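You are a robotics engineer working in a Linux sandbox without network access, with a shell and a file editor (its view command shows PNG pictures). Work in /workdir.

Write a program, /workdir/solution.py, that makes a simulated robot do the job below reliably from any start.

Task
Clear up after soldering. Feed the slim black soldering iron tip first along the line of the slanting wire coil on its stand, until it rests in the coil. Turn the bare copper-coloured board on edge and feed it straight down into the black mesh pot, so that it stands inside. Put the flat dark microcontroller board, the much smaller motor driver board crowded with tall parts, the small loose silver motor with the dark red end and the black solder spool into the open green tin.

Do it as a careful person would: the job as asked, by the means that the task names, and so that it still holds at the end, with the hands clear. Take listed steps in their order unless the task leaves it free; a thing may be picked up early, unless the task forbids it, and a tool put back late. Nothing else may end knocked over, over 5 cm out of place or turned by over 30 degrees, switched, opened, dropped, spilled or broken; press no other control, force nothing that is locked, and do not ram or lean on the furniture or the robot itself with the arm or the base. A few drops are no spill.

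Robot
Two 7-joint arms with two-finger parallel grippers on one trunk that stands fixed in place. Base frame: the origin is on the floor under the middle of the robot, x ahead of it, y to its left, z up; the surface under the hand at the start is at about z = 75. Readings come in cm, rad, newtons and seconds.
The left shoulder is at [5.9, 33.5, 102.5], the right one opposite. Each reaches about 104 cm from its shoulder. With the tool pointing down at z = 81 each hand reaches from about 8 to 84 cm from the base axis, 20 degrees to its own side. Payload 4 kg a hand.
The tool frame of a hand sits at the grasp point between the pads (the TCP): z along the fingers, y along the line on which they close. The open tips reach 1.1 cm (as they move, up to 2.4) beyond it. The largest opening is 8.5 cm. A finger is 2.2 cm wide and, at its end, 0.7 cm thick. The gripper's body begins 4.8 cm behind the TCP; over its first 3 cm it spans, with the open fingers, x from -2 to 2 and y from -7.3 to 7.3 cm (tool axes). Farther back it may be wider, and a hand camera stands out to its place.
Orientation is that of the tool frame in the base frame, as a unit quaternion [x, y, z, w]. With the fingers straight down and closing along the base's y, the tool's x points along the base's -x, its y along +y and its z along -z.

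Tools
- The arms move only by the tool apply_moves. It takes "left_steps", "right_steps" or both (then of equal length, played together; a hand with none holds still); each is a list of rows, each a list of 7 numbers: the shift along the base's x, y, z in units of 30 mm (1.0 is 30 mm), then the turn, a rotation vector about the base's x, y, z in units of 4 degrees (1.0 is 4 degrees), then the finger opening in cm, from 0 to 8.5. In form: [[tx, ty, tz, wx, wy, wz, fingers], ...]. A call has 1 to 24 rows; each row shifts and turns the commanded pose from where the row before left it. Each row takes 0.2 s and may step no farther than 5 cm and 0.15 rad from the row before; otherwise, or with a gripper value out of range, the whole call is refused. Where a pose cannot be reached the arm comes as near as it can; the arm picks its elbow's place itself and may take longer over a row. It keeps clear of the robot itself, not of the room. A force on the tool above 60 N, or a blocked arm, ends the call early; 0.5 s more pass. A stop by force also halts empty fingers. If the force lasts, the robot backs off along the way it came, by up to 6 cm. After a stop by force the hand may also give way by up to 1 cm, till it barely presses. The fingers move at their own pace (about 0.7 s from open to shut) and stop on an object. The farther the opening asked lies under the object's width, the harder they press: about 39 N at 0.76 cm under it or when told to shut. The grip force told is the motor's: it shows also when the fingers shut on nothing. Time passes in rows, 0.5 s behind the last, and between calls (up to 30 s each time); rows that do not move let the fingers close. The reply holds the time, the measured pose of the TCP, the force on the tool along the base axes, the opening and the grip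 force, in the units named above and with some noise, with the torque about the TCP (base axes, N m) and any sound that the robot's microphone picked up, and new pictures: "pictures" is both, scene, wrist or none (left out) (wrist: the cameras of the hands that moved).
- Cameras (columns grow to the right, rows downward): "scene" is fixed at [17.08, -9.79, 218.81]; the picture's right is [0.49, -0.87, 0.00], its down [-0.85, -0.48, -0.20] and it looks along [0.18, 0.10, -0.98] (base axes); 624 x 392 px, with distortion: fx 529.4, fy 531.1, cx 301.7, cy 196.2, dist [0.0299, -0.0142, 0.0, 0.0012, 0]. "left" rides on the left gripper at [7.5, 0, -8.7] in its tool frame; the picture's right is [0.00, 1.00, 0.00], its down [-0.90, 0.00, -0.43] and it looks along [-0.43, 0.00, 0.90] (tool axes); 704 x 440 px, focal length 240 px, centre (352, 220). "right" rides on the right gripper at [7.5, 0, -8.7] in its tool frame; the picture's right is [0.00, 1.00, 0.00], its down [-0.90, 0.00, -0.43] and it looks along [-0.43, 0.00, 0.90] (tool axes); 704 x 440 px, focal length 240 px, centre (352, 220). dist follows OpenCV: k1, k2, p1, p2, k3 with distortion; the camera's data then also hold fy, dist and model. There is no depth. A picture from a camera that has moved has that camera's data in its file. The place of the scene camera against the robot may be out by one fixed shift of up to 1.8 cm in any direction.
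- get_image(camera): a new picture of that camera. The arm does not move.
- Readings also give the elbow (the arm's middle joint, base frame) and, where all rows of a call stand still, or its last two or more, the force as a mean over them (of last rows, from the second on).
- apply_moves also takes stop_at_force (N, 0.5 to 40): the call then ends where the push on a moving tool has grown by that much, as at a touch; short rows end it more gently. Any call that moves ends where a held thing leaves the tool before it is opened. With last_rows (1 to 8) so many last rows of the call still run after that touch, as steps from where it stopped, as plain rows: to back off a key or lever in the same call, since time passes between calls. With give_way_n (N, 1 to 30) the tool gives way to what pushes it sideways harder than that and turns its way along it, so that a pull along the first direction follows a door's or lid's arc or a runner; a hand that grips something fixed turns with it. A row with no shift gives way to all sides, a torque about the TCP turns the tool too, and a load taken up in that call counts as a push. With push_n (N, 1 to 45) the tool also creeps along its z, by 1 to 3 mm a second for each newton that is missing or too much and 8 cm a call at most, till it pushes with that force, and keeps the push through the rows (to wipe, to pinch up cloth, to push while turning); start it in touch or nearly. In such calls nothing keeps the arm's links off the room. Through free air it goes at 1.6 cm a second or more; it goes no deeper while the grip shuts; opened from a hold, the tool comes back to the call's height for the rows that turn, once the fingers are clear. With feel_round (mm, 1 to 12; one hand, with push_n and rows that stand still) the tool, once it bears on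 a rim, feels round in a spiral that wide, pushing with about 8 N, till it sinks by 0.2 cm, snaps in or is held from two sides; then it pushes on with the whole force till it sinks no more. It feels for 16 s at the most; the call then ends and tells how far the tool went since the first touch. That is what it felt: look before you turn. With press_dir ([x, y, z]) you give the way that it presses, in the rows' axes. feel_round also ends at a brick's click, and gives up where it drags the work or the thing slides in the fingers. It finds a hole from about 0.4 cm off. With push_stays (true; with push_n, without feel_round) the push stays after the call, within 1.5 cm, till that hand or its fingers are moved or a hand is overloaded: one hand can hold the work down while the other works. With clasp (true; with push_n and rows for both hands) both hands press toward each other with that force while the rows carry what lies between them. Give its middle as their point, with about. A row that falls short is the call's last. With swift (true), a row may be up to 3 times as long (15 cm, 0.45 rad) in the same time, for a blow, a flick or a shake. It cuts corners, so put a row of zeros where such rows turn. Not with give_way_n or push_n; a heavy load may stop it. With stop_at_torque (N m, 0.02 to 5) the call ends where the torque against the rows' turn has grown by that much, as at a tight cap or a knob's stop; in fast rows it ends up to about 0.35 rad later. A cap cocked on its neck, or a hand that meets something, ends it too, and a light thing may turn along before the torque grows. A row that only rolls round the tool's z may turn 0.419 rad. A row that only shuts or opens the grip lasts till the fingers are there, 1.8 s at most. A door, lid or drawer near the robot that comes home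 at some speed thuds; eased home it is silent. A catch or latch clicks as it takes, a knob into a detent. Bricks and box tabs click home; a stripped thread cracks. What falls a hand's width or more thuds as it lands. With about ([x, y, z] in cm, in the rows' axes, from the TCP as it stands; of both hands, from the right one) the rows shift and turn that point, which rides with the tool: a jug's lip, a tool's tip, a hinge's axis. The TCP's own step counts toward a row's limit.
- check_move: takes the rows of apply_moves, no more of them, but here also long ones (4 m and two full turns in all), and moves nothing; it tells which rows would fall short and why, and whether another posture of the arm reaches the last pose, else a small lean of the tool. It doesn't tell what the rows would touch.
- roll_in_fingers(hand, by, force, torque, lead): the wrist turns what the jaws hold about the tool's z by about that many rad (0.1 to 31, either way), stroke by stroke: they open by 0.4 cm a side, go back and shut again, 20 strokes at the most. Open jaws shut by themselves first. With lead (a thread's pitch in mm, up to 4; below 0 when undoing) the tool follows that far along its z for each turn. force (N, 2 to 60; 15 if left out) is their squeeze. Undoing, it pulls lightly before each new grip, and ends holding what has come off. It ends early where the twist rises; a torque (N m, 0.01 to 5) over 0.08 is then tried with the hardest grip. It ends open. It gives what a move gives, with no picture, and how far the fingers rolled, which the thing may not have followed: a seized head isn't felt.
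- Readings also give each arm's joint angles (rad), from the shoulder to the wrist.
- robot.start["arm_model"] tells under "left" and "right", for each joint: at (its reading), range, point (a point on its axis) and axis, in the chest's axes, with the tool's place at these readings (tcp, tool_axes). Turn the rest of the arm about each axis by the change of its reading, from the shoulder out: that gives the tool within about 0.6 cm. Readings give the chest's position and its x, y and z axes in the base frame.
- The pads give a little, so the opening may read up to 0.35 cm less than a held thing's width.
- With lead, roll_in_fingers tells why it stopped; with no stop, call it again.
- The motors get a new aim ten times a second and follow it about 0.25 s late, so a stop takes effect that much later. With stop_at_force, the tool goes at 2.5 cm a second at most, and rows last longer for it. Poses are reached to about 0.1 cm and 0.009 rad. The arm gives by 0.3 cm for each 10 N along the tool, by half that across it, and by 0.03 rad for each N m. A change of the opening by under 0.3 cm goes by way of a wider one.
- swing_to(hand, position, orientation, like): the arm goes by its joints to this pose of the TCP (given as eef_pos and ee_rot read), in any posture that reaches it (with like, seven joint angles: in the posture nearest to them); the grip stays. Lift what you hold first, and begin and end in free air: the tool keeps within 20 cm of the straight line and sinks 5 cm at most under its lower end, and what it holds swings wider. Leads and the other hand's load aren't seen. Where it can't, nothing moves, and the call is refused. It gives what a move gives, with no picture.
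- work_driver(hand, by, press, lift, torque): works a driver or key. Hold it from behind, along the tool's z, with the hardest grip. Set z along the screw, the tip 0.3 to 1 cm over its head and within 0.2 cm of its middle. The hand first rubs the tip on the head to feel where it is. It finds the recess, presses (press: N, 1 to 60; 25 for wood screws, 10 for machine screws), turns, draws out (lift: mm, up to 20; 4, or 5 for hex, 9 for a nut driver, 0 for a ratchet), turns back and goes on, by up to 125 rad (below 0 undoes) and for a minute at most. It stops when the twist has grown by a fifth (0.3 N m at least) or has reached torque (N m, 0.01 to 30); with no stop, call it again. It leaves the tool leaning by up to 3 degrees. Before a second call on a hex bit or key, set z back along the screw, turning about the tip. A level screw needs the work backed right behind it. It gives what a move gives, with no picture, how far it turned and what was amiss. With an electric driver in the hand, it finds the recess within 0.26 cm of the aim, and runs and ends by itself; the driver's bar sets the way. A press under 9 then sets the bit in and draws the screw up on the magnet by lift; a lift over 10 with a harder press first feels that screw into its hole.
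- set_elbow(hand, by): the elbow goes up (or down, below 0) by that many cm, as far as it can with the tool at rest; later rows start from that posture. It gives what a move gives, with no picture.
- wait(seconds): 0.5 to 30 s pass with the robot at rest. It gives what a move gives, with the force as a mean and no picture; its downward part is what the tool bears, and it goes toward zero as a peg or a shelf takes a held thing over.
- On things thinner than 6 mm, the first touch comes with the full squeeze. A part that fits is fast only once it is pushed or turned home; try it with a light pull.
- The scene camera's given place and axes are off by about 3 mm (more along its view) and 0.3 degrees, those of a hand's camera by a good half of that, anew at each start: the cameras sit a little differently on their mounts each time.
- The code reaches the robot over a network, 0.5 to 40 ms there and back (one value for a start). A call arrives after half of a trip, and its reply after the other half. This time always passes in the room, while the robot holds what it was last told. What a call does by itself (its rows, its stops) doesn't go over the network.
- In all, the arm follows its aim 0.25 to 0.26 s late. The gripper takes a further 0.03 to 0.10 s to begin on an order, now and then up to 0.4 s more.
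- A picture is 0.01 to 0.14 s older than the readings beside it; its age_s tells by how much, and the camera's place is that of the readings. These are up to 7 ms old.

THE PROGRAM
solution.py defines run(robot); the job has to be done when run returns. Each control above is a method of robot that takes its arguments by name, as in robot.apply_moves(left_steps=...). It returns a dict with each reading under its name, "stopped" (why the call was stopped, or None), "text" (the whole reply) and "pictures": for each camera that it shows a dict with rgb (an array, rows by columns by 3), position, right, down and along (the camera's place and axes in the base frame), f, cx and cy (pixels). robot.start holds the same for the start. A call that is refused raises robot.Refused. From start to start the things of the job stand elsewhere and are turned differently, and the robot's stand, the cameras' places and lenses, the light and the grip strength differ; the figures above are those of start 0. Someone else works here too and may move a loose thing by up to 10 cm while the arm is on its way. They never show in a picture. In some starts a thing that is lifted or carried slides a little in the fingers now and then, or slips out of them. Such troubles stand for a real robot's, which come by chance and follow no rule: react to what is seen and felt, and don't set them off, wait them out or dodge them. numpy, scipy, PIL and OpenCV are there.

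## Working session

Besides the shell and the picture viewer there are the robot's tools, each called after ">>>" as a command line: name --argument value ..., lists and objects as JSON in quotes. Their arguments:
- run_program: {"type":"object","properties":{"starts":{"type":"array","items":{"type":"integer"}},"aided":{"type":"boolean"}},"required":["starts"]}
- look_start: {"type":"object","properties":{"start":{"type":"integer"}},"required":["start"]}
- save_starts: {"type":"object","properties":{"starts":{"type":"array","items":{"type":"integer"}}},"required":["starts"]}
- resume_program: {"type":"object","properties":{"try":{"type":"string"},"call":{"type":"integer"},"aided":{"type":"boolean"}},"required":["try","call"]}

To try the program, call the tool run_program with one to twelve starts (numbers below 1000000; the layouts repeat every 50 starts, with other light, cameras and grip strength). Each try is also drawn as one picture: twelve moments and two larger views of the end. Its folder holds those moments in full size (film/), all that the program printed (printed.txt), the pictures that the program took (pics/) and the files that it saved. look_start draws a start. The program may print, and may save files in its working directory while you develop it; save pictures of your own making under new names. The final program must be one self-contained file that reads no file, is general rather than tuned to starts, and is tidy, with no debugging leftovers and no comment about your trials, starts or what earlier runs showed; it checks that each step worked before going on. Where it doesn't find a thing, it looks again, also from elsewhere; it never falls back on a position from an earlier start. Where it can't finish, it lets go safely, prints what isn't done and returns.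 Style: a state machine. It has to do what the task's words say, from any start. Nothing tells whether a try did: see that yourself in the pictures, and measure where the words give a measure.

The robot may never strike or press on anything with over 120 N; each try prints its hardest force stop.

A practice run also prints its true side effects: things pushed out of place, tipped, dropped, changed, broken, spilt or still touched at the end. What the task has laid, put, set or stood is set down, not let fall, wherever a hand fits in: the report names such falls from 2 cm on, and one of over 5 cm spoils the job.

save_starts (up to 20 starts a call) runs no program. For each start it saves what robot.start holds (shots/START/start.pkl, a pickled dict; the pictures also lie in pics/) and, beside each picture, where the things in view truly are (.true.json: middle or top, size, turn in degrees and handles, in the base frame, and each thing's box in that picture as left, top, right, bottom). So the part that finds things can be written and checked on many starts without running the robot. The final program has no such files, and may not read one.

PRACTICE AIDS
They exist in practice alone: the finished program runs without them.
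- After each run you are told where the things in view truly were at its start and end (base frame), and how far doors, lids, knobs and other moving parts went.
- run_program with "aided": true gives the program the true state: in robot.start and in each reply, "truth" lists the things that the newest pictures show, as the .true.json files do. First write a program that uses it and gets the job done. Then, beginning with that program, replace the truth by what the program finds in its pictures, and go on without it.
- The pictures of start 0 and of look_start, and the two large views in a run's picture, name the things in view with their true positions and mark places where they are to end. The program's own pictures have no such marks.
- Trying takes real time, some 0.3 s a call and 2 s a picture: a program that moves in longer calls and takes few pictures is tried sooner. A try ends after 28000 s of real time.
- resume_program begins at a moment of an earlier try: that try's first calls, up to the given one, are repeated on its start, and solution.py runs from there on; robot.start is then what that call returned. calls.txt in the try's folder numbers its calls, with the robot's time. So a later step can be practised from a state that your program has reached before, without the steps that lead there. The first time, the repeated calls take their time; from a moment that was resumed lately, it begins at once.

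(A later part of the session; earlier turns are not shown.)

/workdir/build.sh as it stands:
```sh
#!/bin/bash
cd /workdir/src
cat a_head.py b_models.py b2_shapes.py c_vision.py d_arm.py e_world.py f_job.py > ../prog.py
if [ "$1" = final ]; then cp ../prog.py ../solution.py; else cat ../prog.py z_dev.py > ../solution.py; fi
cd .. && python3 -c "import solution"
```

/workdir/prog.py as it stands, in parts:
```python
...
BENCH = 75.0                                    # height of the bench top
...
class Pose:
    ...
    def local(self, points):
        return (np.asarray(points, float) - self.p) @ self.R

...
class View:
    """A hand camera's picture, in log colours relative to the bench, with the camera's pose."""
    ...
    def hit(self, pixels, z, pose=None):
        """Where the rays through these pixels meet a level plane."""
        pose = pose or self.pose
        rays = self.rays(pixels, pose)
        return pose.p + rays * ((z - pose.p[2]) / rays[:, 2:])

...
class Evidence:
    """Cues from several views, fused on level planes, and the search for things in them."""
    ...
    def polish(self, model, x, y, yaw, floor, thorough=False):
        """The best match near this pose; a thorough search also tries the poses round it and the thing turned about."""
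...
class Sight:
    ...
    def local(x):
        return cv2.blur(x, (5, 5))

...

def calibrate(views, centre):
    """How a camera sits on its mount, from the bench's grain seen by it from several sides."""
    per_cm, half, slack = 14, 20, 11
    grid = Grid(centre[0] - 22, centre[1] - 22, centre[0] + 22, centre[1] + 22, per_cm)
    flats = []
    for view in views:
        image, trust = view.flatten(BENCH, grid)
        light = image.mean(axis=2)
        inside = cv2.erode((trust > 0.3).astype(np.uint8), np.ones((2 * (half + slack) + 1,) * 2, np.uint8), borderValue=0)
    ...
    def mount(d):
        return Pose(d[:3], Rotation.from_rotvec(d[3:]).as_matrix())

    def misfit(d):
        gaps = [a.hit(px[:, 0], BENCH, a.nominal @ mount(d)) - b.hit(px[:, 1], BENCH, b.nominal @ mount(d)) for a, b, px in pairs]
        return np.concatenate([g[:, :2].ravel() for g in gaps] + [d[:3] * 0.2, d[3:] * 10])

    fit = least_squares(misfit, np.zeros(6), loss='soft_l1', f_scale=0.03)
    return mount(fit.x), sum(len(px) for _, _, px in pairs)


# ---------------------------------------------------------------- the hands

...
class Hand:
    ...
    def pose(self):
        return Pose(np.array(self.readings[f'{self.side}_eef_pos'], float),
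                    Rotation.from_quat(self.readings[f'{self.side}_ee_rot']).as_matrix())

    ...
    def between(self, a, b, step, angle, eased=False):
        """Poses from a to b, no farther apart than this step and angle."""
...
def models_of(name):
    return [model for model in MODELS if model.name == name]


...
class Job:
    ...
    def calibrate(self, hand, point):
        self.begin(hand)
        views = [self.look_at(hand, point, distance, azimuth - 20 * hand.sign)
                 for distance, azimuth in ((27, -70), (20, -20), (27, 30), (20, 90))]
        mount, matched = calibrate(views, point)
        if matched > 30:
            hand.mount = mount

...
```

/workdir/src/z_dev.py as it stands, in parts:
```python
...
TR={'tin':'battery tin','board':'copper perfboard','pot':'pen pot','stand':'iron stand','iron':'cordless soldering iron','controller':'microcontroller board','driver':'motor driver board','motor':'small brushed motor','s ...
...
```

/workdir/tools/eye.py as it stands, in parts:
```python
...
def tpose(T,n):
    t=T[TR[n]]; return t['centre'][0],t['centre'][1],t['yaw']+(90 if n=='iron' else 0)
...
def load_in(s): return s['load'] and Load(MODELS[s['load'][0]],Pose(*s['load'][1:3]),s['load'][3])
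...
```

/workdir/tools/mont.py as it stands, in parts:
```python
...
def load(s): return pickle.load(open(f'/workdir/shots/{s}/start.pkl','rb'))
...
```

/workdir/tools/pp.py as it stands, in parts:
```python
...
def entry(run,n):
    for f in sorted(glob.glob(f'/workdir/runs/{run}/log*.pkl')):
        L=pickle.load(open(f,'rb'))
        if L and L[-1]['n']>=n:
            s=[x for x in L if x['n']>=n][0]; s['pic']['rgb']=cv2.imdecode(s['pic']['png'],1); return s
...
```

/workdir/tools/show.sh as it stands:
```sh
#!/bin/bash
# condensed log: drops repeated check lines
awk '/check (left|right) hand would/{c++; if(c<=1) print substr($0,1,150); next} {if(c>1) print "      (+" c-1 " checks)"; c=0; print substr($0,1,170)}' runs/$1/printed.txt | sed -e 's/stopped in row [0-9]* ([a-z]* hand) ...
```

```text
truly, at the start (base frame, cm): cordless soldering iron middle [38.8, -8.8, 75.6], turned -90.0 degrees; iron stand coil top [57.0, -6.0, 76.2], turned -90.0 degrees; copper perfboard middle [39.2, -27.1, 75.1], turned -109.0 degrees; pen pot top [57.5, -45.1, 75.4], turned 79.0 degrees; microcontroller board middle [38.0, 4.7, 75.7], turned -27.0 degrees; battery tin top [50.5, 11.0, 75.4], turned -90.0 degrees; motor driver board middle [65.4, 17.0, 76.4], turned 106.0 degrees; small brushed motor middle [51.2, 46.4, 76.2], turned -60.0 degrees; solder spool middle [49.5, 53.3, 76.7], turned 81.0 degrees; battery tin middle [50.5, 11.0, 77.5], turned -90.0 degrees; iron power switch middle [35.8, -8.0, 75.3], slid to 0.0 (shut 0.0, open 0.6); iron stand middle [57.0, -8.0, 78.2], turned -90.0 degrees; earphone splitter middle [66.6, 32.4, 75.3], turned 165.0 degrees; transmitter power switch middle [74.6, 13.9, 81.0], slid to 0.0 (shut 0.0, open 0.8); anticlockwise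 propeller middle [63.9, 58.5, 98.0], turned -90.0 degrees; front left motor middle [63.9, 58.5, 94.8], turned to 0.0 degrees (shut 0.0, open 360.0)
truly, at the end (base frame, cm): cordless soldering iron middle [38.8, -8.8, 75.6], turned -90.0 degrees; iron stand coil top [57.0, -6.0, 76.2], turned -90.0 degrees; copper perfboard middle [57.5, -46.9, 78.6], turned -177.0 degrees; pen pot top [57.5, -45.1, 75.4], turned 79.0 degrees; microcontroller board middle [49.4, 10.0, 76.1], turned 92.0 degrees; battery tin top [50.5, 11.0, 75.4], turned -90.0 degrees; motor driver board middle [60.9, 27.5, 106.6], turned 173.0 degrees; small brushed motor middle [54.7, 11.1, 76.5], turned -89.0 degrees; solder spool middle [51.6, 16.0, 77.1], turned 137.0 degrees; clockwise propeller middle [84.1, 33.4, 98.0], turned -90.0 degrees; front right motor middle [84.1, 33.4, 94.8], turned to -0.0 degrees (shut 0.0, open 360.0); pen pot middle [57.5, -45.1, 79.9], turned 79.0 degrees; transmitter power switch middle [74.6, 13.9, 81.0], slid to 0.0 (shut 0.0, open 0.8); anticlockwise propeller middle [63.9, 58.5, 98.0], turned -90.0 degrees; earphone splitter middle [66.6, 32.4, 75.3], turned 165.0 degrees; front left motor middle [63.9, 58.5, 94.8], turned to 0.0 degrees (shut 0.0, open 360.0)
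truly, parts that move: iron power switch slides from 0 (shut) to 6 (open) mm: 0 at the start, 0 to 0 on the way, 0 at the end; transmitter power switch slides from 0 (shut) to 8 (open) mm: 0 at the start, 0 to 0 on the way, 0 at the end; front left motor turns from 0 (shut) to 360 (open) degrees: 0 at the start, 0 to 0 on the way, 0 at the end; front right motor turns from 0 (shut) to 360 (open) degrees: -0 at the start, -0 to -0 on the way, -0 at the end; pitch stick turns from 0 (shut) to 24 (open) degrees: 0 at the start, 0 to 0 on the way, 0 at the end; roll gimbal turns from 0 (shut) to 24 (open) degrees: -0 at the start, -0 to -0 on the way, -0 at the end; sprung minus contact slides from 0 (shut) to 5 (open) mm: -0 at the start, -0 to -0 on the way, -0 at the end; kitchen scale tare button slides from 0 (shut) to 2 (open) mm: -0 at the start, -0 to -0 on the way, -0 at the end
~~~~~^^^^^^^^^^^^^^^^^^^^^^
  File "solution.py", line 2032, in note
    if s.n>LIMIT+(RESUME[0] if RESUME else 0): raise RuntimeError('call limit')
                                               ^^^^^^^^^^^^^^^^^^^^^^^^^^^^^^^^
RuntimeError: call limit
Traceback (most recent call last):
  File "solution.py", line 2100, in run
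    else: job.run()
          ~~~~~~~^^
  File "solution.py", line 1369, in run
    state = state()
  File "solution.py", line 2071, in g
    spy.snaps[spy.n]=(n,snapshot(self)); spy.state=n; print(f'[{spy.n}] {n} {self.step}/{self.subject} t={spy.last["clock"]} cpu={time.process_time()-spy.t0:.0f}'); return f(self)
                                                                                                                                                                            ~^^^^^^
  File "solution.py", line 1979, in find_lost
    self.seek(name, place, self.hand)
    ~~~~~~~~~^^^^^^^^^^^^^^^^^^^^^^^^
  File "solution.py", line 1464, in seek
    self.seek_everywhere(name)
    ~~~~~~~~~~~~~~~~~~~~^^^^^^
  File "solution.py", line 1469, in seek_everywhere
    if not self.verify(name, Evidence(sum(self.scan_bench().values(), []), WORK_AREA, 6)):
                                          ~~~~~~~~~~~~~~~^^
  File "solution.py", line 1442, in scan_bench
    views[hand] = self.scan(hand, [(x, y * hand.sign, z, pitch) for x, z, pitch, ys in SURVEY_ROWS for y in ys])
                  ~~~~~~~~~^^^^^^^^^^^^^^^^^^^^^^^^^^^^^^^^^^^^^^^^^^^^^^^^^^^^^^^^^^^^^^^^^^^^^^^^^^^^^^^^^^^^^
  File "solution.py", line 1432, in scan
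    hand.move(pose)
    ~~~~~~~~~^^^^^^
  File "solution.py", line 975, in move
    self.play(self.rows(self.path(waypoints, step, angle, eased=True)))
    ~~~~~~~~~^^^^^^^^^^^^^^^^^^^^^^^^^^^^^^^^^^^^^^^^^^^^^^^^^^^^^^^^^^
  File "solution.py", line 953, in play
    reply = self.robot.apply_moves(**{f'{self.side}_steps': rows[first:first + 24]}, **options)
  File "solution.py", line 2047, in apply_moves
    s.n+=1; rep=s.note(s.r.apply_moves(**k)); h='left' if 'left_steps' in k else 'right'
                ~~~~~~^^^^^^^^^^^^^^^^^^^^^^
  File "solution.py", line 2032, in note
    if s.n>LIMIT+(RESUME[0] if RESUME else 0): raise RuntimeError('call limit')
                                               ^^^^^^^^^^^^^^^^^^^^^^^^^^^^^^^^
RuntimeError: call limit

END copper perfboard [57.5, -46.9, 78.6] -177.0 76
END cordless soldering iron [38.8, -8.8, 75.6] -90.0 90
setbacks {'iron': 9, 'driver': 1, 'motor': 1} done 4

start 57: the program ran to its end; ended at 656 s after 429 calls; force stops 0; side effects: none; picture: runs/027_start57/film.png
truly, at the start (base frame, cm): cordless soldering iron middle [48.8, -8.8, 75.6], turned -90.0 degrees; iron stand coil top [67.0, -6.0, 76.2], turned -90.0 degrees; copper perfboard middle [55.2, -18.1, 75.1], turned -83.0 degrees; pen pot top [55.7, -51.5, 75.4], turned 97.0 degrees; microcontroller board middle [74.1, 12.6, 75.7], turned 167.0 degrees; battery tin top [55.5, 19.6, 75.4], turned 160.0 degrees; motor driver board middle [64.9, -2.2, 76.4], turned -177.0 degrees; small brushed motor middle [65.7, 45.1, 76.2], turned 68.0 degrees; solder spool middle [57.9, 39.2, 76.7], turned 63.0 degrees; iron stand middle [67.0, -8.0, 78.2], turned -90.0 degrees; battery tin middle [55.5, 19.6, 77.5], turned 160.0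 degrees; data cable middle [77.6, -16.2, 75.3]; usb plug middle [82.3, -11.2, 75.4], turned 17.0 degrees; pen pot middle [55.7, -51.5, 79.9], turned 97.0 degrees
truly, at the end (base frame, cm): cordless soldering iron middle [66.7, -8.8, 81.1], turned 18.0 degrees; iron stand coil top [66.6, -5.1, 76.2], turned -88.0 degrees; copper perfboard middle [55.7, -53.2, 78.6], turned 178.0 degrees; pen pot top [55.7, -51.5, 75.4], turned 97.0 degrees; microcontroller board middle [58.2, 17.6, 76.1], turned 116.0 degrees; battery tin top [55.5, 19.6, 75.4], turned 160.0 degrees; motor driver board middle [55.8, 23.4, 76.8], turned -114.0 degrees; small brushed motor middle [65.7, 45.1, 76.2], turned 68.0 degrees; solder spool middle [50.8, 21.3, 77.1], turned 42.0 degrees; pen pot middle [55.7, -51.5, 79.9], turned 97.0 degrees; anticlockwise propeller middle [73.9, 58.5, 98.0], turned -90.0 degrees; battery tin middle [55.5, 19.6, 77.5], turned 160.0 degrees
truly, parts that move: transmitter power switch slides from 0 (shut) to 8 (open) mm: 0 at the start, 0 to 0 on the way, 0 at the end; front right motor turns from 0 (shut) to 360 (open) degrees: -0 at the start, -0 to -0 on the way, -0 at the end; front left motor turns from 0 (shut) to 360 (open) degrees: 0 at the start, 0 to 0 on the way, 0 at the end; roll trim slider slides from -8 (shut) to 8 (open) mm: -0 at the start, -0 to -0 on the way, -0 at the end; pitch stick turns from 0 (shut) to 24 (open) degrees: 0 at the start, 0 to 0 on the way, 0 at the end; sprung minus contact slides from 0 (shut) to 5 (open) mm: -0 at the start, -0 to -0 on the way, -0 at the end; kitchen scale tare button slides from 0 (shut) to 2 (open) mm: -0 at the start, -0 to -0 on the way, -0 at the end; iron power switch slides from 0 (shut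) to 6 (open) mm: 0 at the start, 0 to 0 on the way, 0 at the end
.79 g0.1 F[0.6, -0.1, 0.3] p[58.06 -1.86 77.6 ] z[-0.   -0.22 -0.98] az-90
   [392] spot r2.5 v1 driver#6 0.62 seen 0.97 [58.29 -2.12 75.  ] 174 err [0.19 0.18] -3.7
[392] take_part driver/driver t=592.7 cpu=118
   [395] spot r2.5 v1 driver#6 0.71 seen 0.97 [58.03 -2.35 75.  ] 180 err [-0.07 -0.05] 1.6
   [398] spot r2.5 v1 driver#6 0.70 seen 0.96 [58.05 -2.3  75.  ] 179 err [-0.05 -0.  ] 1.2
   [406] fingers left 1.10 w2.05 g20.7 F[0.7, -0.1, 1.6] p[58.15 -2.37 77.76] z[ 0.  0. -1.] az-1
   [407] HELD driver off [ 0.12 -0.15 -0.1 ] 2.9 w 2.05 z 81.1
[407] place_part driver/driver t=618.1 cpu=122
   [410] in_place tin True
   [414] HELD driver off [ 0.09 -0.04  0.15] 7.6 w 2.05 z 76.6
   [415] 630.3 left stopped in row 7 (left hand): the force on the tool changed  p[55.79, 23.3, 78.5] F[0.1, -0.4, -0.1] w2.05
   [416] fingers left 2.65 w2.58 g0.0 F[-0.5, 0.6, -0.3] p[55.79 23.31 78.5 ] z[ 0.    0.01 -1.  ] az72
[417] check_part driver/driver t=634.3 cpu=122
   [420] spot r2.5 v1 tin#0 0.87 seen 0.97 [55.48 19.53 75.  ] 162 err [-0.02 -0.07] 1.5
   [420] spot r3.5 v1 driver#6 0.48 seen 0.97 [55.69 23.42 75.4 ] -112 err [-0.11  0.02] 2.4
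motor: no grasp has room
[420] recover motor/motor t=635.6 cpu=125
motor: no grasp has room
[421] recover motor/motor t=639.6 cpu=125
motor: no grasp has room
[421] recover motor/motor t=639.6 cpu=126
motor: no grasp has room
[421] recover motor/motor t=639.6 cpu=126
motor: no grasp has room
[421] recover motor/motor t=639.6 cpu=127
motor: no grasp has room
[421] recover motor/motor t=639.6 cpu=127
motor: no grasp has room
[421] recover motor/motor t=639.6 cpu=128
motor: no grasp has room
[421] recover motor/motor t=639.6 cpu=128
motor: no grasp has room
[421] recover motor/motor t=639.6 cpu=128
[421] review motor/motor t=639.6 cpu=128
   [424] spot r2.5 v1 tin#0 0.87 seen 0.97 [55.45 19.47 75.  ] 161 err [-0.05 -0.13] 1.5
   [424] spot r3.5 v1 controller#5 0.64 seen 0.97 [58.21 17.62 75.4 ] 117 err [0.01 0.02] 0.9
   [424] spot r3.5 v1 spool#8 0.65 seen 0.97 [50.7  21.14 75.4 ] 4 err [-0.1  -0.16] 0.2
   [424] spot r3.5 v1 driver#6 0.48 seen 0.97 [55.7  23.43 75.4 ] -115 err [-0.1   0.03] -0.6
   [427] spot r12 v1 stand#3 0.76 seen 0.97 [66.57 -6.99 75.  ] -87 err [-0.13  0.11] 1.2
   [427] shift handle [-0.11  0.09] 0.83
[427] finish motor/motor t=650.7 cpu=132
Not done: motor
END copper perfboard [55.7, -53.2, 78.6] 178.0 76
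END cordless soldering iron [66.7, -8.8, 81.1] 18.0 37
setbacks {'board': 3, 'motor': 9} done 5

start 58: the program ran to its end; ended at 510 s after 337 calls; force stops 0; side effects: none; picture: runs/027_start58/film.png
truly, at the start (base frame, cm): cordless soldering iron middle [43.8, -8.8, 75.6], turned -90.0 degrees; iron stand coil top [62.0, -6.0, 76.2], turned -90.0 degrees; copper perfboard middle [44.7, -33.4, 75.1], turned 11.0 degrees; pen pot top [52.9, -41.6, 75.4], turned -97.0 degrees; microcontroller board middle [49.3, 1.7, 75.7], turned -108.0 degrees; battery tin top [55.0, 22.0, 75.4], turned -90.0 degrees; motor driver board middle [69.7, 15.0, 76.4], turned 6.0 degrees; small brushed motor middle [45.4, 13.7, 76.2], turned -160.0 degrees; solder spool middle [54.3, 35.3, 76.7], turned -85.0 degrees; pen pot middle [52.9, -41.6, 79.9], turned -97.0 degrees; iron stand middle [62.0, -8.0, 78.2], turned -90.0 degrees; battery tin middle [55.0, 22.0, 77.5], turned -90.0 degrees; data cable middle [72.6, -16.2, 75.3]; usb plug middle [77.3, -11.2, 75.4], turned 17.0 degrees
truly, at the end (base frame, cm): cordless soldering iron middle [61.9, -8.8, 81.1], turned 16.0 degrees; iron stand coil top [61.9, -5.0, 76.2], turned -90.0 degrees; copper perfboard middle [53.1, -43.3, 78.6], turned 1.0 degrees; pen pot top [52.9, -41.6, 75.4], turned -97.0 degrees; microcontroller board middle [55.1, 17.7, 76.1], turned 179.0 degrees; battery tin top [55.0, 22.0, 75.4], turned -90.0 degrees; motor driver board middle [51.4, 23.7, 76.8], turned -4.0 degrees; small brushed motor middle [58.6, 24.6, 76.5], turned -135.0 degrees; solder spool middle [54.9, 27.1, 77.1], turned 104.0 degrees; pen pot middle [52.9, -41.6, 79.9], turned -97.0 degrees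; anticlockwise propeller middle [68.9, 58.5, 98.0], turned -90.0 degrees; front left motor middle [68.9, 58.5, 94.8], turned to 0.0 degrees (shut 0.0, open 360.0); battery tin middle [55.0, 22.0, 77.5], turned -90.0 degrees; iron power switch middle [61.1, -10.8, 83.3], slid to 0.0 (shut 0.0, open 0.6)
truly, parts that move: front left motor turns from 0 (shut) to 360 (open) degrees: 0 at the start, 0 to 0 on the way, 0 at the end; transmitter power switch slides from 0 (shut) to 8 (open) mm: 0 at the start, 0 to 0 on the way, 0 at the end; front right motor turns from 0 (shut) to 360 (open) degrees: -0 at the start, -0 to -0 on the way, -0 at the end; roll trim slider slides from -8 (shut) to 8 (open) mm: -0 at the start, -0 to -0 on the way, -0 at the end; pitch stick turns from 0 (shut) to 24 (open) degrees: 0 at the start, 0 to 0 on the way, 0 at the end; roll gimbal turns from 0 (shut) to 24 (open) degrees: -0 at the start, -0 to -0 on the way, -0 at the end; kitchen scale tare button slides from 0 (shut) to 2 (open) mm: -0 at the start, -0 to -0 on the way, -0 at the end; sprung minus contact slides from 0 (shut) to 5 (open) mm: -0 at the start, -0 to -0 on the way, -0 at the end
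 F[-0.2, -1.0, -0.4] p[69.63 15.35 78.07] z[ 0.02 -0.17 -0.98] az6
   [296] HELD driver off [-0.01  0.06  0.  ] 0.9 w 2.07 z 81.3
[296] place_part driver/driver t=449.4 cpu=103
   [299] in_place tin True
   [301] 458.0 left stopped in row 8 (left hand): the force on the tool changed  p[51.34, 24.05, 78.51] F[-0.6, -0.3, 0.0] w2.07
   [302] fingers left 2.67 w2.7 g0.1 F[-0.3, 0.3, 0.4] p[51.35 24.05 78.51] z[ 0.   -0.18 -0.98] az-0
[303] check_part driver/driver t=461.9 cpu=103
   [306] spot r2.5 v1 tin#0 0.87 seen 0.97 [55.07 22.15 75.  ] 90 err [0.07 0.15] -0.0
   [306] spot r3.5 v1 driver#6 0.57 seen 0.97 [51.29 23.73 75.4 ] -6 err [-0.11  0.03] -2.0
[306] take_part motor/motor t=462.9 cpu=105
   [309] spot r2.5 v1 motor#7 0.78 seen 0.96 [45.29 13.78 75.  ] -161 err [-0.11  0.08] -1.0
   [312] spot r2.5 v1 motor#7 0.66 seen 0.95 [45.32 13.87 75.  ] -162 err [-0.08  0.17] -1.9
   [317] fingers left 1.10 w2.23 g25.9 F[-0.1, -0.3, 0.5] p[44.61 13.69 78.11] z[ 0.32  0.11 -0.94] az-72
   [318] HELD motor off [ 0.17  0.02 -0.05] 2.0 w 2.23 z 81.3
[318] place_part motor/motor t=482.0 cpu=107
   [321] in_place tin True
   [324] 491.6 left stopped in row 9 (left hand): the force on the tool changed  p[57.75, 24.1, 78.5] F[-0.2, 0.2, -0.3] w2.23
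   TRUTH small brushed motor [58.4, 24.4, 76.6] -> [58.6, 24.6, 76.5] -135.0 22
   [325] fingers left 2.83 w2.86 g0.1 F[0.4, -0.2, 0.8] p[57.75 24.1  78.5 ] z[ 0.24  0.24 -0.94] az-45
[326] check_part motor/motor t=495.6 cpu=108
   [329] spot r2.5 v1 tin#0 0.87 seen 0.93 [55.05 22.2  75.  ] 90 err [0.05 0.2 ] 0.0
   [329] spot r3.5 v1 motor#7 0.44 seen 0.97 [58.51 24.62 75.4 ] -135 err [-0.09  0.02] -0.4
   [329] covered True
[329] review motor/motor t=497.1 cpu=109
   [332] spot r2.5 v1 tin#0 0.87 seen 0.93 [55.04 22.19 75.  ] 90 err [0.04 0.19] -0.0
   [332] spot r3.5 v1 controller#5 0.50 seen 0.97 [55.1  17.77 75.4 ] 179 err [0.   0.07] -0.5
   [332] spot r3.5 v1 spool#8 0.72 seen 0.97 [54.87 27.1  75.4 ] 5 err [-0.03 -0.  ] 0.0
   [332] spot r3.5 v1 driver#6 0.57 seen 0.97 [51.34 23.76 75.4 ] -5 err [-0.06  0.06] -1.2
   [332] spot r3.5 v1 motor#7 0.48 seen 0.97 [58.5  24.58 75.4 ] -135 err [-0.1  -0.02] 0.1
   [335] spot r12 v1 stand#3 0.80 seen 0.97 [61.89 -6.92 75.  ] -89 err [-0.01  0.08] 1.1
   [335] shift handle [-0.16  0.29] 0.79
[335] finish motor/motor t=504.6 cpu=112
All done.
END copper perfboard [53.1, -43.3, 78.6] 1.0 77
END cordless soldering iron [61.9, -8.8, 81.1] 16.0 38
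setbacks {'board': 1} done 6
```

```bash
cd /workdir; dmesg 2>/dev/null | tail -5; free -m; ls runs/027_start52; tail -3 runs/027_start52/calls.txt | cut -c1-200; cat runs/027_start52/printed.txt; tools/show.sh 027_start72 | sed -n '1,60p' | cut -c1-150
```

```text
               total        used        free      shared  buff/cache   available
Mem:            3987         243        3847          13          40        3743
Swap:              0           0           0
calls.txt
film
film.png
pics
printed.txt
solution.py
70 66.2 s get_image
71 67.5 s apply_moves
72 67.5 s get_image
[0] survey survey/None t=0.0 cpu=0
[0] survey survey/None t=0.0 cpu=0
   survey tin#0 0.87 seen 1.00 [50.27 11.1  75.  ] 90 err [-0.23  0.1 ] -0.0
   survey pot#2 0.57 seen 1.00 [ 57.19 -44.85  75.  ] 4 err [-0.31  0.25] -0.5
   survey stand#3 0.63 seen 1.00 [56.83 -8.   75.  ] -90 err [-0.17  0.  ] 0.0
   survey board#1 0.93 seen 1.00 [ 39.03 -26.94  75.  ] 71 err [-0.17  0.16] 0.0
   survey iron#4 0.34 seen 1.00 [38.58 -8.72 75.  ] 1 err [-0.22  0.08] 0.5
   survey motor#7 0.60 seen 1.00 [51.04 46.1  75.  ] -63 err [-0.16 -0.3 ] -2.7
   survey spool#8 0.81 seen 1.00 [49.47 53.09 75.  ] 2 err [-0.03 -0.21] -0.2
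   survey controller#5 0.46 seen 1.00 [38.03  4.72 75.  ] -27 err [0.03 0.02] 0.1
   survey driver#6 0.57 seen 1.00 [65.27 16.84 75.  ] 99 err [-0.13 -0.16] -7.3
   clutter 4874 spots 316
   mount right [ 0.14 -0.17  0.03] [ 0.04  0.68 -1.62]
   mount left [-0.15  0.11 -0.22] [ 0.16  0.67 -1.26]
   [104] spot r3 v2 stand#3 0.37 seen 0.98 [85.31 50.69 75.  ] -164 err [28.31 58.69] -74.1
   [110] spot r3 v2 iron#4 0.71 seen 0.98 [38.7  -8.85 75.  ] 2 err [-0.1  -0.05] 1.7
   [116] spot r3 v2 controller#5 0.73 seen 0.99 [38.02  4.66 75.  ] -25 err [ 0.02 -0.04] 1.7
   [122] spot r3 v2 driver#6 0.68 seen 0.99 [65.39 16.99 75.  ] 109 err [-0.01 -0.01] 2.6
   [198] spot r3 v2 stand#3 0.38 seen 0.99 [82.67 49.14 75.  ] -151 err [25.67 57.14] -60.5
iron: the stand is not to be found
[198] recover iron/iron t=256.2 cpu=97
   [246] Q right [-1.8 -0.8 -1.7  1.2 -0.7  1.5 -0.1] [50.86, -0.49, 105.79]
   [252] Q right [-2.2 -0.5 -1.7  1.6 -0.6  1.3  0.6] [50.85, -32.45, 105.71]
   [254] Q right [-2.6 -0.5 -1.8  1.6 -0.6  1.3  0.9] [50.84, -43.42, 105.78]
   [256] Q right [-2.9 -0.5 -1.9  1.5 -0.7  1.4  1.1] [50.88, -53.15, 105.69]
   [260] Q right [-2.5 -0.5 -1.8  1.4 -0.8  1.2  0.7] [60.41, -37.92, 108.24]
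   [264] Q right [-2.1 -0.7 -1.8  1.3 -0.7  1.3  0.2] [60.31, -15.88, 108.02]
   [275] spot r3 v2 stand#3 0.38 seen 0.99 [82.74 49.18 75.  ] -149 err [25.74 57.18] -59.2
iron: the stand is not to be found
[275] recover iron/iron t=326.5 cpu=104
   [313] Q right [-2.5 -0.5 -1.8  1.2 -0.5  1.8  0.6] [46.02, -36.05, 116.02]
   [314] SWING clock: 369.5
left_eef_pos: [39.99, 42.0, 106.04]
left_ee_rot: [1.0, -0.002, -0.001, 0.002]
left_cont [0.579, 0.271, 0.932, 1.267, -0.216, 1.71, 0.305]
   [355] spot r3 v2 stand#3 0.37 seen 0.99 [82.65 49.15 75.  ] -144 err [25.65 57.15] -54.0
iron: the stand is not to be found
[355] recover iron/iron t=410.5 cpu=111
[356] take_board board/board t=412.9 cpu=111
   [360] spot r2.5 v1 board#1 0.99 seen 0.97 [ 39.18 -27.27  75.  ] 72 err [-0.02 -0.17] 1.5
   [363] spot r2.5 v1 board#1 0.99 seen 0.97 [ 39.17 -27.29  75.  ] 72 err [-0.03 -0.19] 1.2
   [368] 428.7 left STOP p[39.54, -27.38, 77.2] F[-0.2, 0.1, 0.3] w5.72
   [369] fingers left 3.70 w4.95 g35.8 F[-0.1, -0.1, 3.4] p[ 39.46 -27.41  77.39] z[ 0.33 -0.11 -0.94] az-18
   [370] HELD board off [-0.05 -0.02 -0.01] -0.1 w 4.95 z 77.7
[370] hand_over board/board t=431.8 cpu=112
   [379] fingers right 0.00 w0.16 g29.3 F[0.7, -1.1, -0.4] p[ 41.99 -31.34  84.43] z[-0.    0.76 -0.64] az0
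   [380] HELD board off [-0.04 -0.01  0.02] 0.0 w 0.16 z 81.4
   [380] fingers left 6.45 w6.49 g0.0 F[0.5, -0.9, -0.5] p[ 41.95 -26.69  83.51] z[-0.   -0.87 -0.5 ] az-90
[381] feed_board board/board t=452.0 cpu=114
   [387] spot r2.5 v1 pot#2 0.64 seen 0.80 [ 57.52 -45.21  75.  ] 2 err [ 0.02 -0.11] -0.1
   [392] 475.6 right stopped in row 20 (right hand): the force on the tool change p[57.57, -45.56, 83.24] F[0.5, -0.3, 0.8] w0.16
   [393] fingers right 0.80 w0.78 g0.2 F[0.5, 0.6, 0.1] p[ 57.57 -45.56  83.24] z[ 0.   -0.08 -1.  ] az0
   TRUTH copper perfboard [57.6, -45.7, 78.7] -> [57.6, -46.7, 78.7] -180.0 82
[396] check_board board/board t=482.9 cpu=115
   [405] spot r2.5 v3 pot#2 0.57 seen 0.99 [ 57.5  -44.97  75.  ] -1 err [-0.    0.13] -0.3
   [405] lean 15.748501820999318
[405] take_part controller/controller t=491.6 cpu=117
   [411] spot r2.5 v1 controller#5 0.54 seen 0.90 [37.9  4.5 75. ] -25 err [-0.1 -0.2] 1.6
   [414] spot r2.5 v1 controller#5 0.53 seen 0.48 [37.92  4.73 75.  ] -28 err [-0.08  0.03] -1.2
   [418] fingers left 4.30 w5.62 g35.9 F[-0.4, 0.1, 2.8] p[37.69  4.32 77.42] z[ 0.2   0.36 -0.91] az-118
   [419] HELD controller off [ 0.   -0.06 -0.03] 1.9 w 5.62 z 81.3
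```

```bash
cd /workdir; grep -h "mount" runs/02[67]_*/printed.txt; python3 - <<'EOF'
import pickle,glob
ks=set()
for f in glob.glob('shots/*/start.pkl'):
    s=pickle.load(open(f,'rb'))
    for c in('left','right'): p=s['pictures'][c]; ks.add((c,tuple(sorted(p)),p['rgb'].shape))
print(ks)
from tools.pp import entry
for r in ('027_start72','027_start80','027_start57'):
    for n in (3,40):
        p=entry(r,n)['pic']; print({k:v for k,v in p.items() if k not in('rgb','png')})
EOF
cat tools/sv2.py
```

```text
   mount right [0.13 0.01 0.07] [ 0.18  0.08 -0.3 ]
   mount left [-0.16 -0.02 -0.03] [-0.2   0.15  0.09]
   mount right [0.1  0.08 0.16] [ 0.27 -0.4   0.72]
   mount left [ 0.01 -0.01 -0.09] [-0.08  0.14  0.18]
   mount right [-0.19 -0.03  0.03] [ 0.12 -0.06  0.04]
   mount left [-0.04 -0.19  0.  ] [-0.44  0.67 -1.48]
   mount right [0.05 0.25 0.  ] [-0.18  0.05  0.03]
   mount left [-0.09  0.07 -0.03] [-0.04 -0.13  0.11]
   mount right [0.13 0.02 0.3 ] [ 0.27  0.34 -0.13]
   mount left [-0.34  0.15  0.33] [ 0.72  0.59 -0.8 ]
   mount right [0.13 0.03 0.3 ] [-0.02 -0.33  0.53]
   mount left [ 0.15 -0.07  0.06] [0.19 0.02 0.02]
   mount right [ 0.14 -0.17  0.03] [ 0.04  0.68 -1.62]
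   mount left [-0.15  0.11 -0.22] [ 0.16  0.67 -1.26]
   mount right [-0.04 -0.14  0.12] [ 0.02 -0.13  0.86]
   mount left [-0.1  -0.03  0.09] [-0.08  0.15 -0.18]
   mount right [-0.   -0.16 -0.29] [-0.03  0.03 -0.09]
   mount left [-0.03 -0.07  0.34] [-0.39 -0.07 -0.12]
   mount right [ 0.1  -0.29  0.09] [ 0.3  -0.01  0.07]
   mount left [-0.01 -0.08 -0.35] [-0.06 -0.03  0.05]
{('right', ('age_s', 'along', 'cx', 'cy', 'down', 'f', 'position', 'rgb', 'right'), (440, 704, 3)), ('left', ('age_s', 'along', 'cx', 'cy', 'down', 'f', 'position', 'rgb', 'right'), (440, 704, 3))}
{'position': array([ 44.9 ,  49.01, 116.04]), 'right': array([ 0.0051, -1.    , -0.0024]), 'down': array([-0.9722, -0.0055,  0.2339]), 'along': array([-0.2339,  0.0012, -0.9723]), 'f': 239.5, 'cx': 352.0, 'cy': 220.0, 'age_s': 0.103}
{'position': array([ 44.92, -49.08, 115.98]), 'right': array([ 0.0015, -1.    , -0.0023]), 'down': array([-0.9718, -0.0021,  0.236 ]), 'along': array([-0.236 ,  0.0019, -0.9717]), 'f': 239.5, 'cx': 352.0, 'cy': 220.0, 'age_s': 0.101}
{'position': array([ 45.  ,  48.95, 116.02]), 'right': array([-2.2e-03, -1.0e+00,  4.0e-04]), 'down': array([-0.9718,  0.0022,  0.2361]), 'along': array([-2.361e-01,  1.000e-04, -9.718e-01]), 'f': 239.5, 'cx': 352.0, 'cy': 220.0, 'age_s': 0.021}
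{'position': array([ 44.84, -49.06, 116.07]), 'right': array([-0.0075, -0.9999,  0.0059]), 'down': array([-0.9731,  0.0086,  0.23  ]), 'along': array([-0.2301, -0.0039, -0.9731]), 'f': 239.5, 'cx': 352.0, 'cy': 220.0, 'age_s': 0.045}
{'position': array([ 44.85,  48.93, 115.94]), 'right': array([-0.0014, -1.    , -0.0033]), 'down': array([-9.723e-01,  5.000e-04,  2.341e-01]), 'along': array([-0.2341,  0.0036, -0.9723]), 'f': 239.5, 'cx': 352.0, 'cy': 220.0, 'age_s': 0.127}
{'position': array([ 44.79, -48.94, 115.86]), 'right': array([ 0.0028, -1.    ,  0.0038]), 'down': array([-0.9719, -0.0019,  0.2355]), 'along': array([-0.2354, -0.0045, -0.9719]), 'f': 239.5, 'cx': 352.0, 'cy': 220.0, 'age_s': 0.121}
# survey views of runs, cached
from tools.eye import *
import glob
def survey(run):
    f=f'/workdir/dev/sv_{run}.pkl'
    if not os.path.exists(f):
        L=log(run) if run<'026' else pickle.load(open(f'/workdir/runs/{run}/log00.pkl','rb')); S=[s for s in L if s['tag']=='survey']
        out=[]
        for cam in ('left','right'):
            M=[s for s in S if s['cam']==cam]; last=[s for s in L if s['cam']==cam][-1]
            out+=[dict(pic=pk(s['pic']),cam=cam,colour=last['colour'],mount=last['mount'],width=s['width']) for s in M if s['pic']['position'][2]>114][:16]
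        pickle.dump((out,S[-1]['truth']),open(f,'wb'))
    out,T=pickle.load(open(f,'rb')); V=[]
    for s in out:
        p=dict(s['pic']); p['rgb']=cv2.imdecode(p['png'],1); V.append(View(p,Pose(np.zeros(3)),s['colour'],s['width'])); V[-1].mount=Pose(*s['mount']); V[-1].colour=s['colour']
    return V,T
def shiftof(T): return np.array(T[TR['iron']]['centre'][:2])-(38.8,-8.8)
RUNS='014_start2 014_start9 014_start21 014_start33 015_start0 015_start2 026_start1 026_start3 026_start4 026_start5'.split()
def pk(p):
    p=dict(p)
    if 'rgb' in p: p['png']=cv2.imencode('.png',p.pop('rgb'))[1]
    return p
```

```bash
cd /workdir; cat > /tmp/e.py <<'EOF'
from tools.ed import *
between('c_vision.py',"    def misfit(d):","    return mount(fit.x)","""    def misfit(d):
        parts = [d[:3] / 0.17, d[3:] / 0.003]
        for a, b, pixels in pairs:
            gaps = (a.hit(pixels[:, 0], BENCH, a.nominal @ mount(d)) - b.hit(pixels[:, 1], BENCH, b.nominal @ mount(d)))[:, :2] / 0.03
            parts.append((gaps / (1 + gaps ** 2) ** 0.25).ravel() * np.sqrt(WEIGHT / (len(pixels) + 5)))
        return np.concatenate(parts)

    fit = least_squares(misfit, np.zeros(6), x_scale=[1, 1, 1, 0.02, 0.02, 0.02])
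""")
sub('c_vision.py',"def calibrate(","WEIGHT=6\ndef calibrate(")
EOF
python3 /tmp/e.py; ./build.sh; cat > tools/cal.py <<'EOF'
from tools.eye import *
import prog,glob
def load(run): return [e for f in sorted(glob.glob(f'runs/{run}/log*.pkl'))[:2] for e in pickle.load(open(f,'rb'))]
def V(s,m,col):
    p=dict(s['pic']); p['rgb']=cv2.imdecode(p['png'],1); return View(p,m,col,s['width'],load_in(s))
tot={}
for run in sys.argv[1:]:
    L=load(run)
    for cam,name in (('right','board'),('left','stand')):
        M=[s for s in L if s['cam']==cam]; C=M[16:20]; col=M[-1]['colour']; T=M[16]['truth']
        ms={'none':I,'old':Pose(*M[-1]['mount'])}
        for w in (1.5,6,25):
            prog.WEIGHT=w; ms[w],n=calibrate([V(s,I,col) for s in C],np.array([*T[TR[name]]['centre'][:2],75]))
        o=''
        for k,m in ms.items():
            E=[]
            for s in M[16:50]:
                if s['load']: continue
                v=V(s,m,col)
                for nm in ('board','spool','iron','controller'):
                    t=s['truth'].get(TR[nm])
                    if not t or t['centre'][2]>76.8 or nm not in s['things'] or s['things'][nm][1][2]>75.1: continue
                    q=v.pose.local(t['centre'])
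                    if not(8<q[2]<30 and abs(q[0]/q[2])<0.5 and -0.6<q[1]/q[2]<0.25): continue
                    x,y,a=tpose(s['truth'],nm); mt=Evidence([v],(x-8,y-8,x+8,y+8),12).polish(models_of(nm)[0],x,y,a,75)
                    if mt.sure: E.append(np.hypot(mt.pose.p[0]-x,mt.pose.p[1]-y))
            tot.setdefault(k,[]).extend(E); o+=f' {k}: {np.sqrt(np.mean(np.square(E))):.2f}'
        print(run,cam,n,len(E),o,ms[6].p.round(2),np.degrees(Rotation.from_matrix(ms[6].R).as_rotvec()).round(2),flush=True)
print({k:(round(np.sqrt(np.mean(np.square(v))),3),round(np.percentile(v,95),2)) for k,v in tot.items()})
EOF
python3 -m tools.cal 026_start1 026_start3 026_start4 026_start5 027_start57 2>&1 | grep -v Warn > /tmp/a.txt & python3 -m tools.cal 027_start58 027_start72 027_start80 027_start84 027_start87 2>&1 | grep -v Warn > /tmp/b.txt; wait; cat /tmp/a.txt /tmp/b.txt
```

```text
026_start1 right 451 5  none: 0.23 old: 0.11 1.5: 0.11 6: 0.09 25: 0.10 [0.12 0.01 0.05] [ 0.15  0.01 -0.03]
026_start1 left 518 15  none: 0.13 old: 0.09 1.5: 0.09 6: 0.09 25: 0.09 [-0.13 -0.01 -0.02] [-0.17  0.12  0.04]
026_start3 right 475 4  none: 0.06 old: 0.05 1.5: 0.05 6: 0.04 25: 0.04 [0.06 0.07 0.14] [ 0.23 -0.1   0.02]
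026_start3 left 461 23  none: 0.17 old: 0.16 1.5: 0.16 6: 0.16 25: 0.16 [ 0.02 -0.01 -0.09] [-0.08  0.14  0.06]
026_start4 right 497 4  none: 0.20 old: 0.09 1.5: 0.09 6: 0.09 25: 0.09 [-0.18 -0.03  0.03] [ 0.11 -0.07 -0.02]
026_start4 left 462 14  none: 0.14 old: 0.20 1.5: 0.10 6: 0.10 25: 0.10 [ 0.01 -0.16  0.02] [-0.36  0.11 -0.01]
026_start5 right 253 4  none: 0.35 old: 0.07 1.5: 0.07 6: 0.07 25: 0.07 [0.05 0.22 0.01] [-0.22  0.05  0.03]
026_start5 left 465 25  none: 0.12 old: 0.15 1.5: 0.14 6: 0.14 25: 0.15 [-0.1   0.06 -0.02] [-0.07 -0.08  0.01]
027_start57 right 447 7  none: 0.35 old: 0.10 1.5: 0.09 6: 0.09 25: 0.09 [0.14 0.01 0.25] [0.23 0.25 0.04]
027_start57 left 558 19  none: 0.66 old: 0.63 1.5: 0.63 6: 0.15 25: 0.63 [-0.27  0.02  0.26] [0.44 0.15 0.03]
{'none': (np.float64(0.312), np.float64(0.35)), 'old': (np.float64(0.282), np.float64(0.26)), 1.5: (np.float64(0.273), np.float64(0.2)), 6: (np.float64(0.124), np.float64(0.21)), 25: (np.float64(0.277), np.float64(0.24))}
027_start58 right 237 4  none: 0.16 old: 0.04 1.5: 0.04 6: 0.05 25: 0.05 [0.11 0.06 0.19] [-0.04 -0.12  0.01]
027_start58 left 442 14  none: 0.26 old: 0.10 1.5: 0.10 6: 0.11 25: 0.11 [ 0.14 -0.09  0.04] [0.15 0.04 0.01]
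027_start72 right 376 4  none: 0.32 old: 0.08 1.5: 0.09 6: 0.09 25: 0.09 [ 0.19 -0.19  0.09] [ 0.04  0.1  -0.06]
027_start72 left 458 6  none: 0.12 old: 0.19 1.5: 0.10 6: 0.08 25: 0.09 [-0.11  0.08 -0.15] [0.15 0.18 0.02]
027_start80 right 359 10  none: 0.18 old: 0.14 1.5: 0.10 6: 0.10 25: 0.11 [-0.04 -0.11  0.03] [0.04 0.1  0.08]
027_start80 left 398 17  none: 0.10 old: 0.09 1.5: 0.08 6: 0.09 25: 0.09 [-0.09 -0.01  0.08] [-0.06  0.08  0.01]
027_start84 right 361 7  none: 0.25 old: 0.07 1.5: 0.06 6: 0.06 25: 0.07 [-0.   -0.16 -0.26] [-0.03  0.01 -0.01]
027_start84 left 550 15  none: 0.25 old: 0.10 1.5: 0.27 6: 0.25 25: 0.25 [-0.03 -0.04  0.29] [-0.34 -0.08 -0.04]
027_start87 right 336 7  none: 0.44 old: 0.10 1.5: 0.10 6: 0.10 25: 0.10 [ 0.08 -0.28  0.06] [0.27 0.05 0.02]
027_start87 left 594 11  none: 0.12 old: 0.11 1.5: 0.12 6: 0.12 25: 0.11 [-0.02 -0.08 -0.29] [-0.03  0.    0.01]
{'none': (np.float64(0.229), np.float64(0.45)), 'old': (np.float64(0.109), np.float64(0.21)), 1.5: (np.float64(0.136), np.float64(0.19)), 6: (np.float64(0.131), np.float64(0.18)), 25: (np.float64(0.133), np.float64(0.18))}
```

```bash
cd /workdir; cat > /tmp/e.py <<'EOF'
from tools.ed import *
sub('c_vision.py',"WEIGHT=6\n","")
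sub('c_vision.py',"np.sqrt(WEIGHT / (len(pixels) + 5))","np.sqrt(6 / (len(pixels) + 5))")
EOF
python3 /tmp/e.py; tools/show.sh 027_start72 | sed -n '72,200p' | grep -v "spot r2.5\|Q right" | cut -c1-150 | head -70
```

```text
      (+25 checks)
   [502] fingers left 3.10 w4.29 g35.9 F[0.0, 0.7, 0.9] p[48.65 53.21 77.89] z[ 0.41 -0.01 -0.91] az-1
   [503] HELD spool off [-0.06 -0.01  0.  ] 0.0 w 4.29 z 81.3
[503] place_part spool/spool t=573.3 cpu=140
   [507] in_place tin False
   [513] in_place tin True
   [516] 595.4 left STOP p[51.22, 15.28, 78.46] F[-0.5, 1.4, 0.0] w4.2
   [517] fingers left 4.80 w4.81 g0.1 F[-0.7, -0.8, 0.7] p[51.22 15.28 78.46] z[ 0.19  0.36 -0.91] az61
[518] check_part spool/spool t=599.4 cpu=143
   [521] spot r3.5 v1 spool#8 0.67 seen 0.97 [51.51 16.06 75.4 ] 2 err [-0.09  0.06] -0.4
[521] take_part motor/motor t=601.8 cpu=148
   [534] fingers left 1.10 w2.32 g35.9 F[-0.1, 0.4, 0.8] p[51.15 45.75 78.17] z[ 0.08  0.26 -0.96] az33
   [535] HELD motor off [-0.07  0.02 -0.03] 3.0 w 2.32 z 81.3
[535] place_part motor/motor t=625.4 cpu=149
   [537] HELD motor off [ -1.95 -11.03  10.49] 21.5 w 1.14 z 83.6
   [537] 629.0 left stopped in row 14 (left hand): the held thing left the tool; p[53.65, 17.88, 86.77] F[-0.2, -1.8, 0.4] w1.14
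motor: the motor left the fingers
[537] recover motor/motor t=629.0 cpu=150
[538] find_lost motor/motor t=631.7 cpu=150
   [551] spot r3 v2 motor#7 0.52 seen 0.99 [52.27 30.75 75.  ] -68 err [ 0.07 -0.05] 1.6
[551] take_part motor/motor t=644.0 cpu=155
   [557] spot r14 v1 motor#7 0.43 seen 0.97 [52.31 30.67 75.  ] -68 err [ 0.11 -0.13] 2.0
   [573] fingers left 1.10 w2.22 g34.7 F[0.4, 0.4, -0.6] p[52.01 30.54 77.74] z[ 0.19  0.08 -0.98] az22
   [574] HELD motor off [-0.09 -0.01  0.09] 22.0 w 2.22 z 81.3
[574] place_part motor/motor t=675.6 cpu=159
   [577] in_place tin True
   [579] 684.3 left STOP p[54.43, 11.1, 78.16] F[-0.4, 1.6, -0.2] w2.22
   [580] fingers left 2.82 w2.84 g0.1 F[-0.2, -0.9, 0.7] p[54.43 11.1  78.16] z[ 0.2   0.01 -0.98] az1
[581] check_part motor/motor t=688.2 cpu=160
   [584] spot r3.5 v1 motor#7 0.28 seen 0.97 [54.65 11.79 75.4 ] -88 err [-0.05  0.69] 0.8
   [584] covered True
[584] take_part driver/driver t=689.4 cpu=162
   [597] fingers left 1.10 w2.06 g30.2 F[0.1, -0.7, 0.6] p[65.11 16.76 78.1 ] z[ 0.16  0.07 -0.99] az-68
   [598] HELD driver off [-0.08 -0.01 -0.02] 1.9 w 2.06 z 81.3
[598] place_part driver/driver t=711.2 cpu=165
   [601] in_place tin True
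   [603] HELD driver off [-0.06 -0.03 -0.07] 6.7 w 1.98 z 76.3
   [604] 722.0 left STOP p[46.68, 15.51, 78.64] F[0.3, 0.1, 0.7] w1.98
   TRUTH motor driver board [46.6, 15.9, 76.9] -> [46.6, 16.2, 77.0] 174.0 7
   [605] fingers left 2.58 w2.56 g0.0 F[-1.6, 0.1, -0.2] p[46.68 15.5  78.64] z[-0.01  0.18 -0.98] az1
[606] check_part driver/driver t=726.1 cpu=165
   [609] spot r3.5 v1 driver#6 0.11 seen 0.97 [46.59 12.54 75.4 ] 180 err [-0.01  1.14] 4.7
   [609] covered False
driver: the driver left the fingers
[609] recover driver/driver t=727.1 cpu=167
[610] find_lost driver/driver t=731.1 cpu=167
   [623] spot r3 v2 driver#6 0.24 seen 0.99 [52.79 10.15 75.4 ] -93 err [3.59 2.15] 59.1
Traceback (most recent call last):
  File "solution.py", line 2100, in run
    else: job.run()
          ~~~~~~~^^
  File "solution.py", line 1369, in run
    state = state()
  File "solution.py", line 2071, in g
    spy.snaps[spy.n]=(n,snapshot(self)); spy.state=n; print(f'[{spy.n}] {n} {self.step}/{self.subject} t={spy.last["clock"]} cpu={time.process_time()-
                                                                                                                                                      
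  File "solution.py", line 1979, in find_lost
    self.seek(name, place, self.hand)
    ~~~~~~~~~^^^^^^^^^^^^^^^^^^^^^^^^
  File "solution.py", line 1464, in seek
    self.seek_everywhere(name)
    ~~~~~~~~~~~~~~~~~~~~^^^^^^
  File "solution.py", line 1469, in seek_everywhere
    if not self.verify(name, Evidence(sum(self.scan_bench().values(), []), WORK_AREA, 6)):
                                          ~~~~~~~~~~~~~~~^^
  File "solution.py", line 1442, in scan_bench
    views[hand] = self.scan(hand, [(x, y * hand.sign, z, pitch) for x, z, pitch, ys in SURVEY_ROWS for y in ys])
                  ~~~~~~~~~^^^^^^^^^^^^^^^^^^^^^^^^^^^^^^^^^^^^^^^^^^^^^^^^^^^^^^^^^^^^^^^^^^^^^^^^^^^^^^^^^^^^^
  File "solution.py", line 1432, in scan
    hand.move(pose)
```

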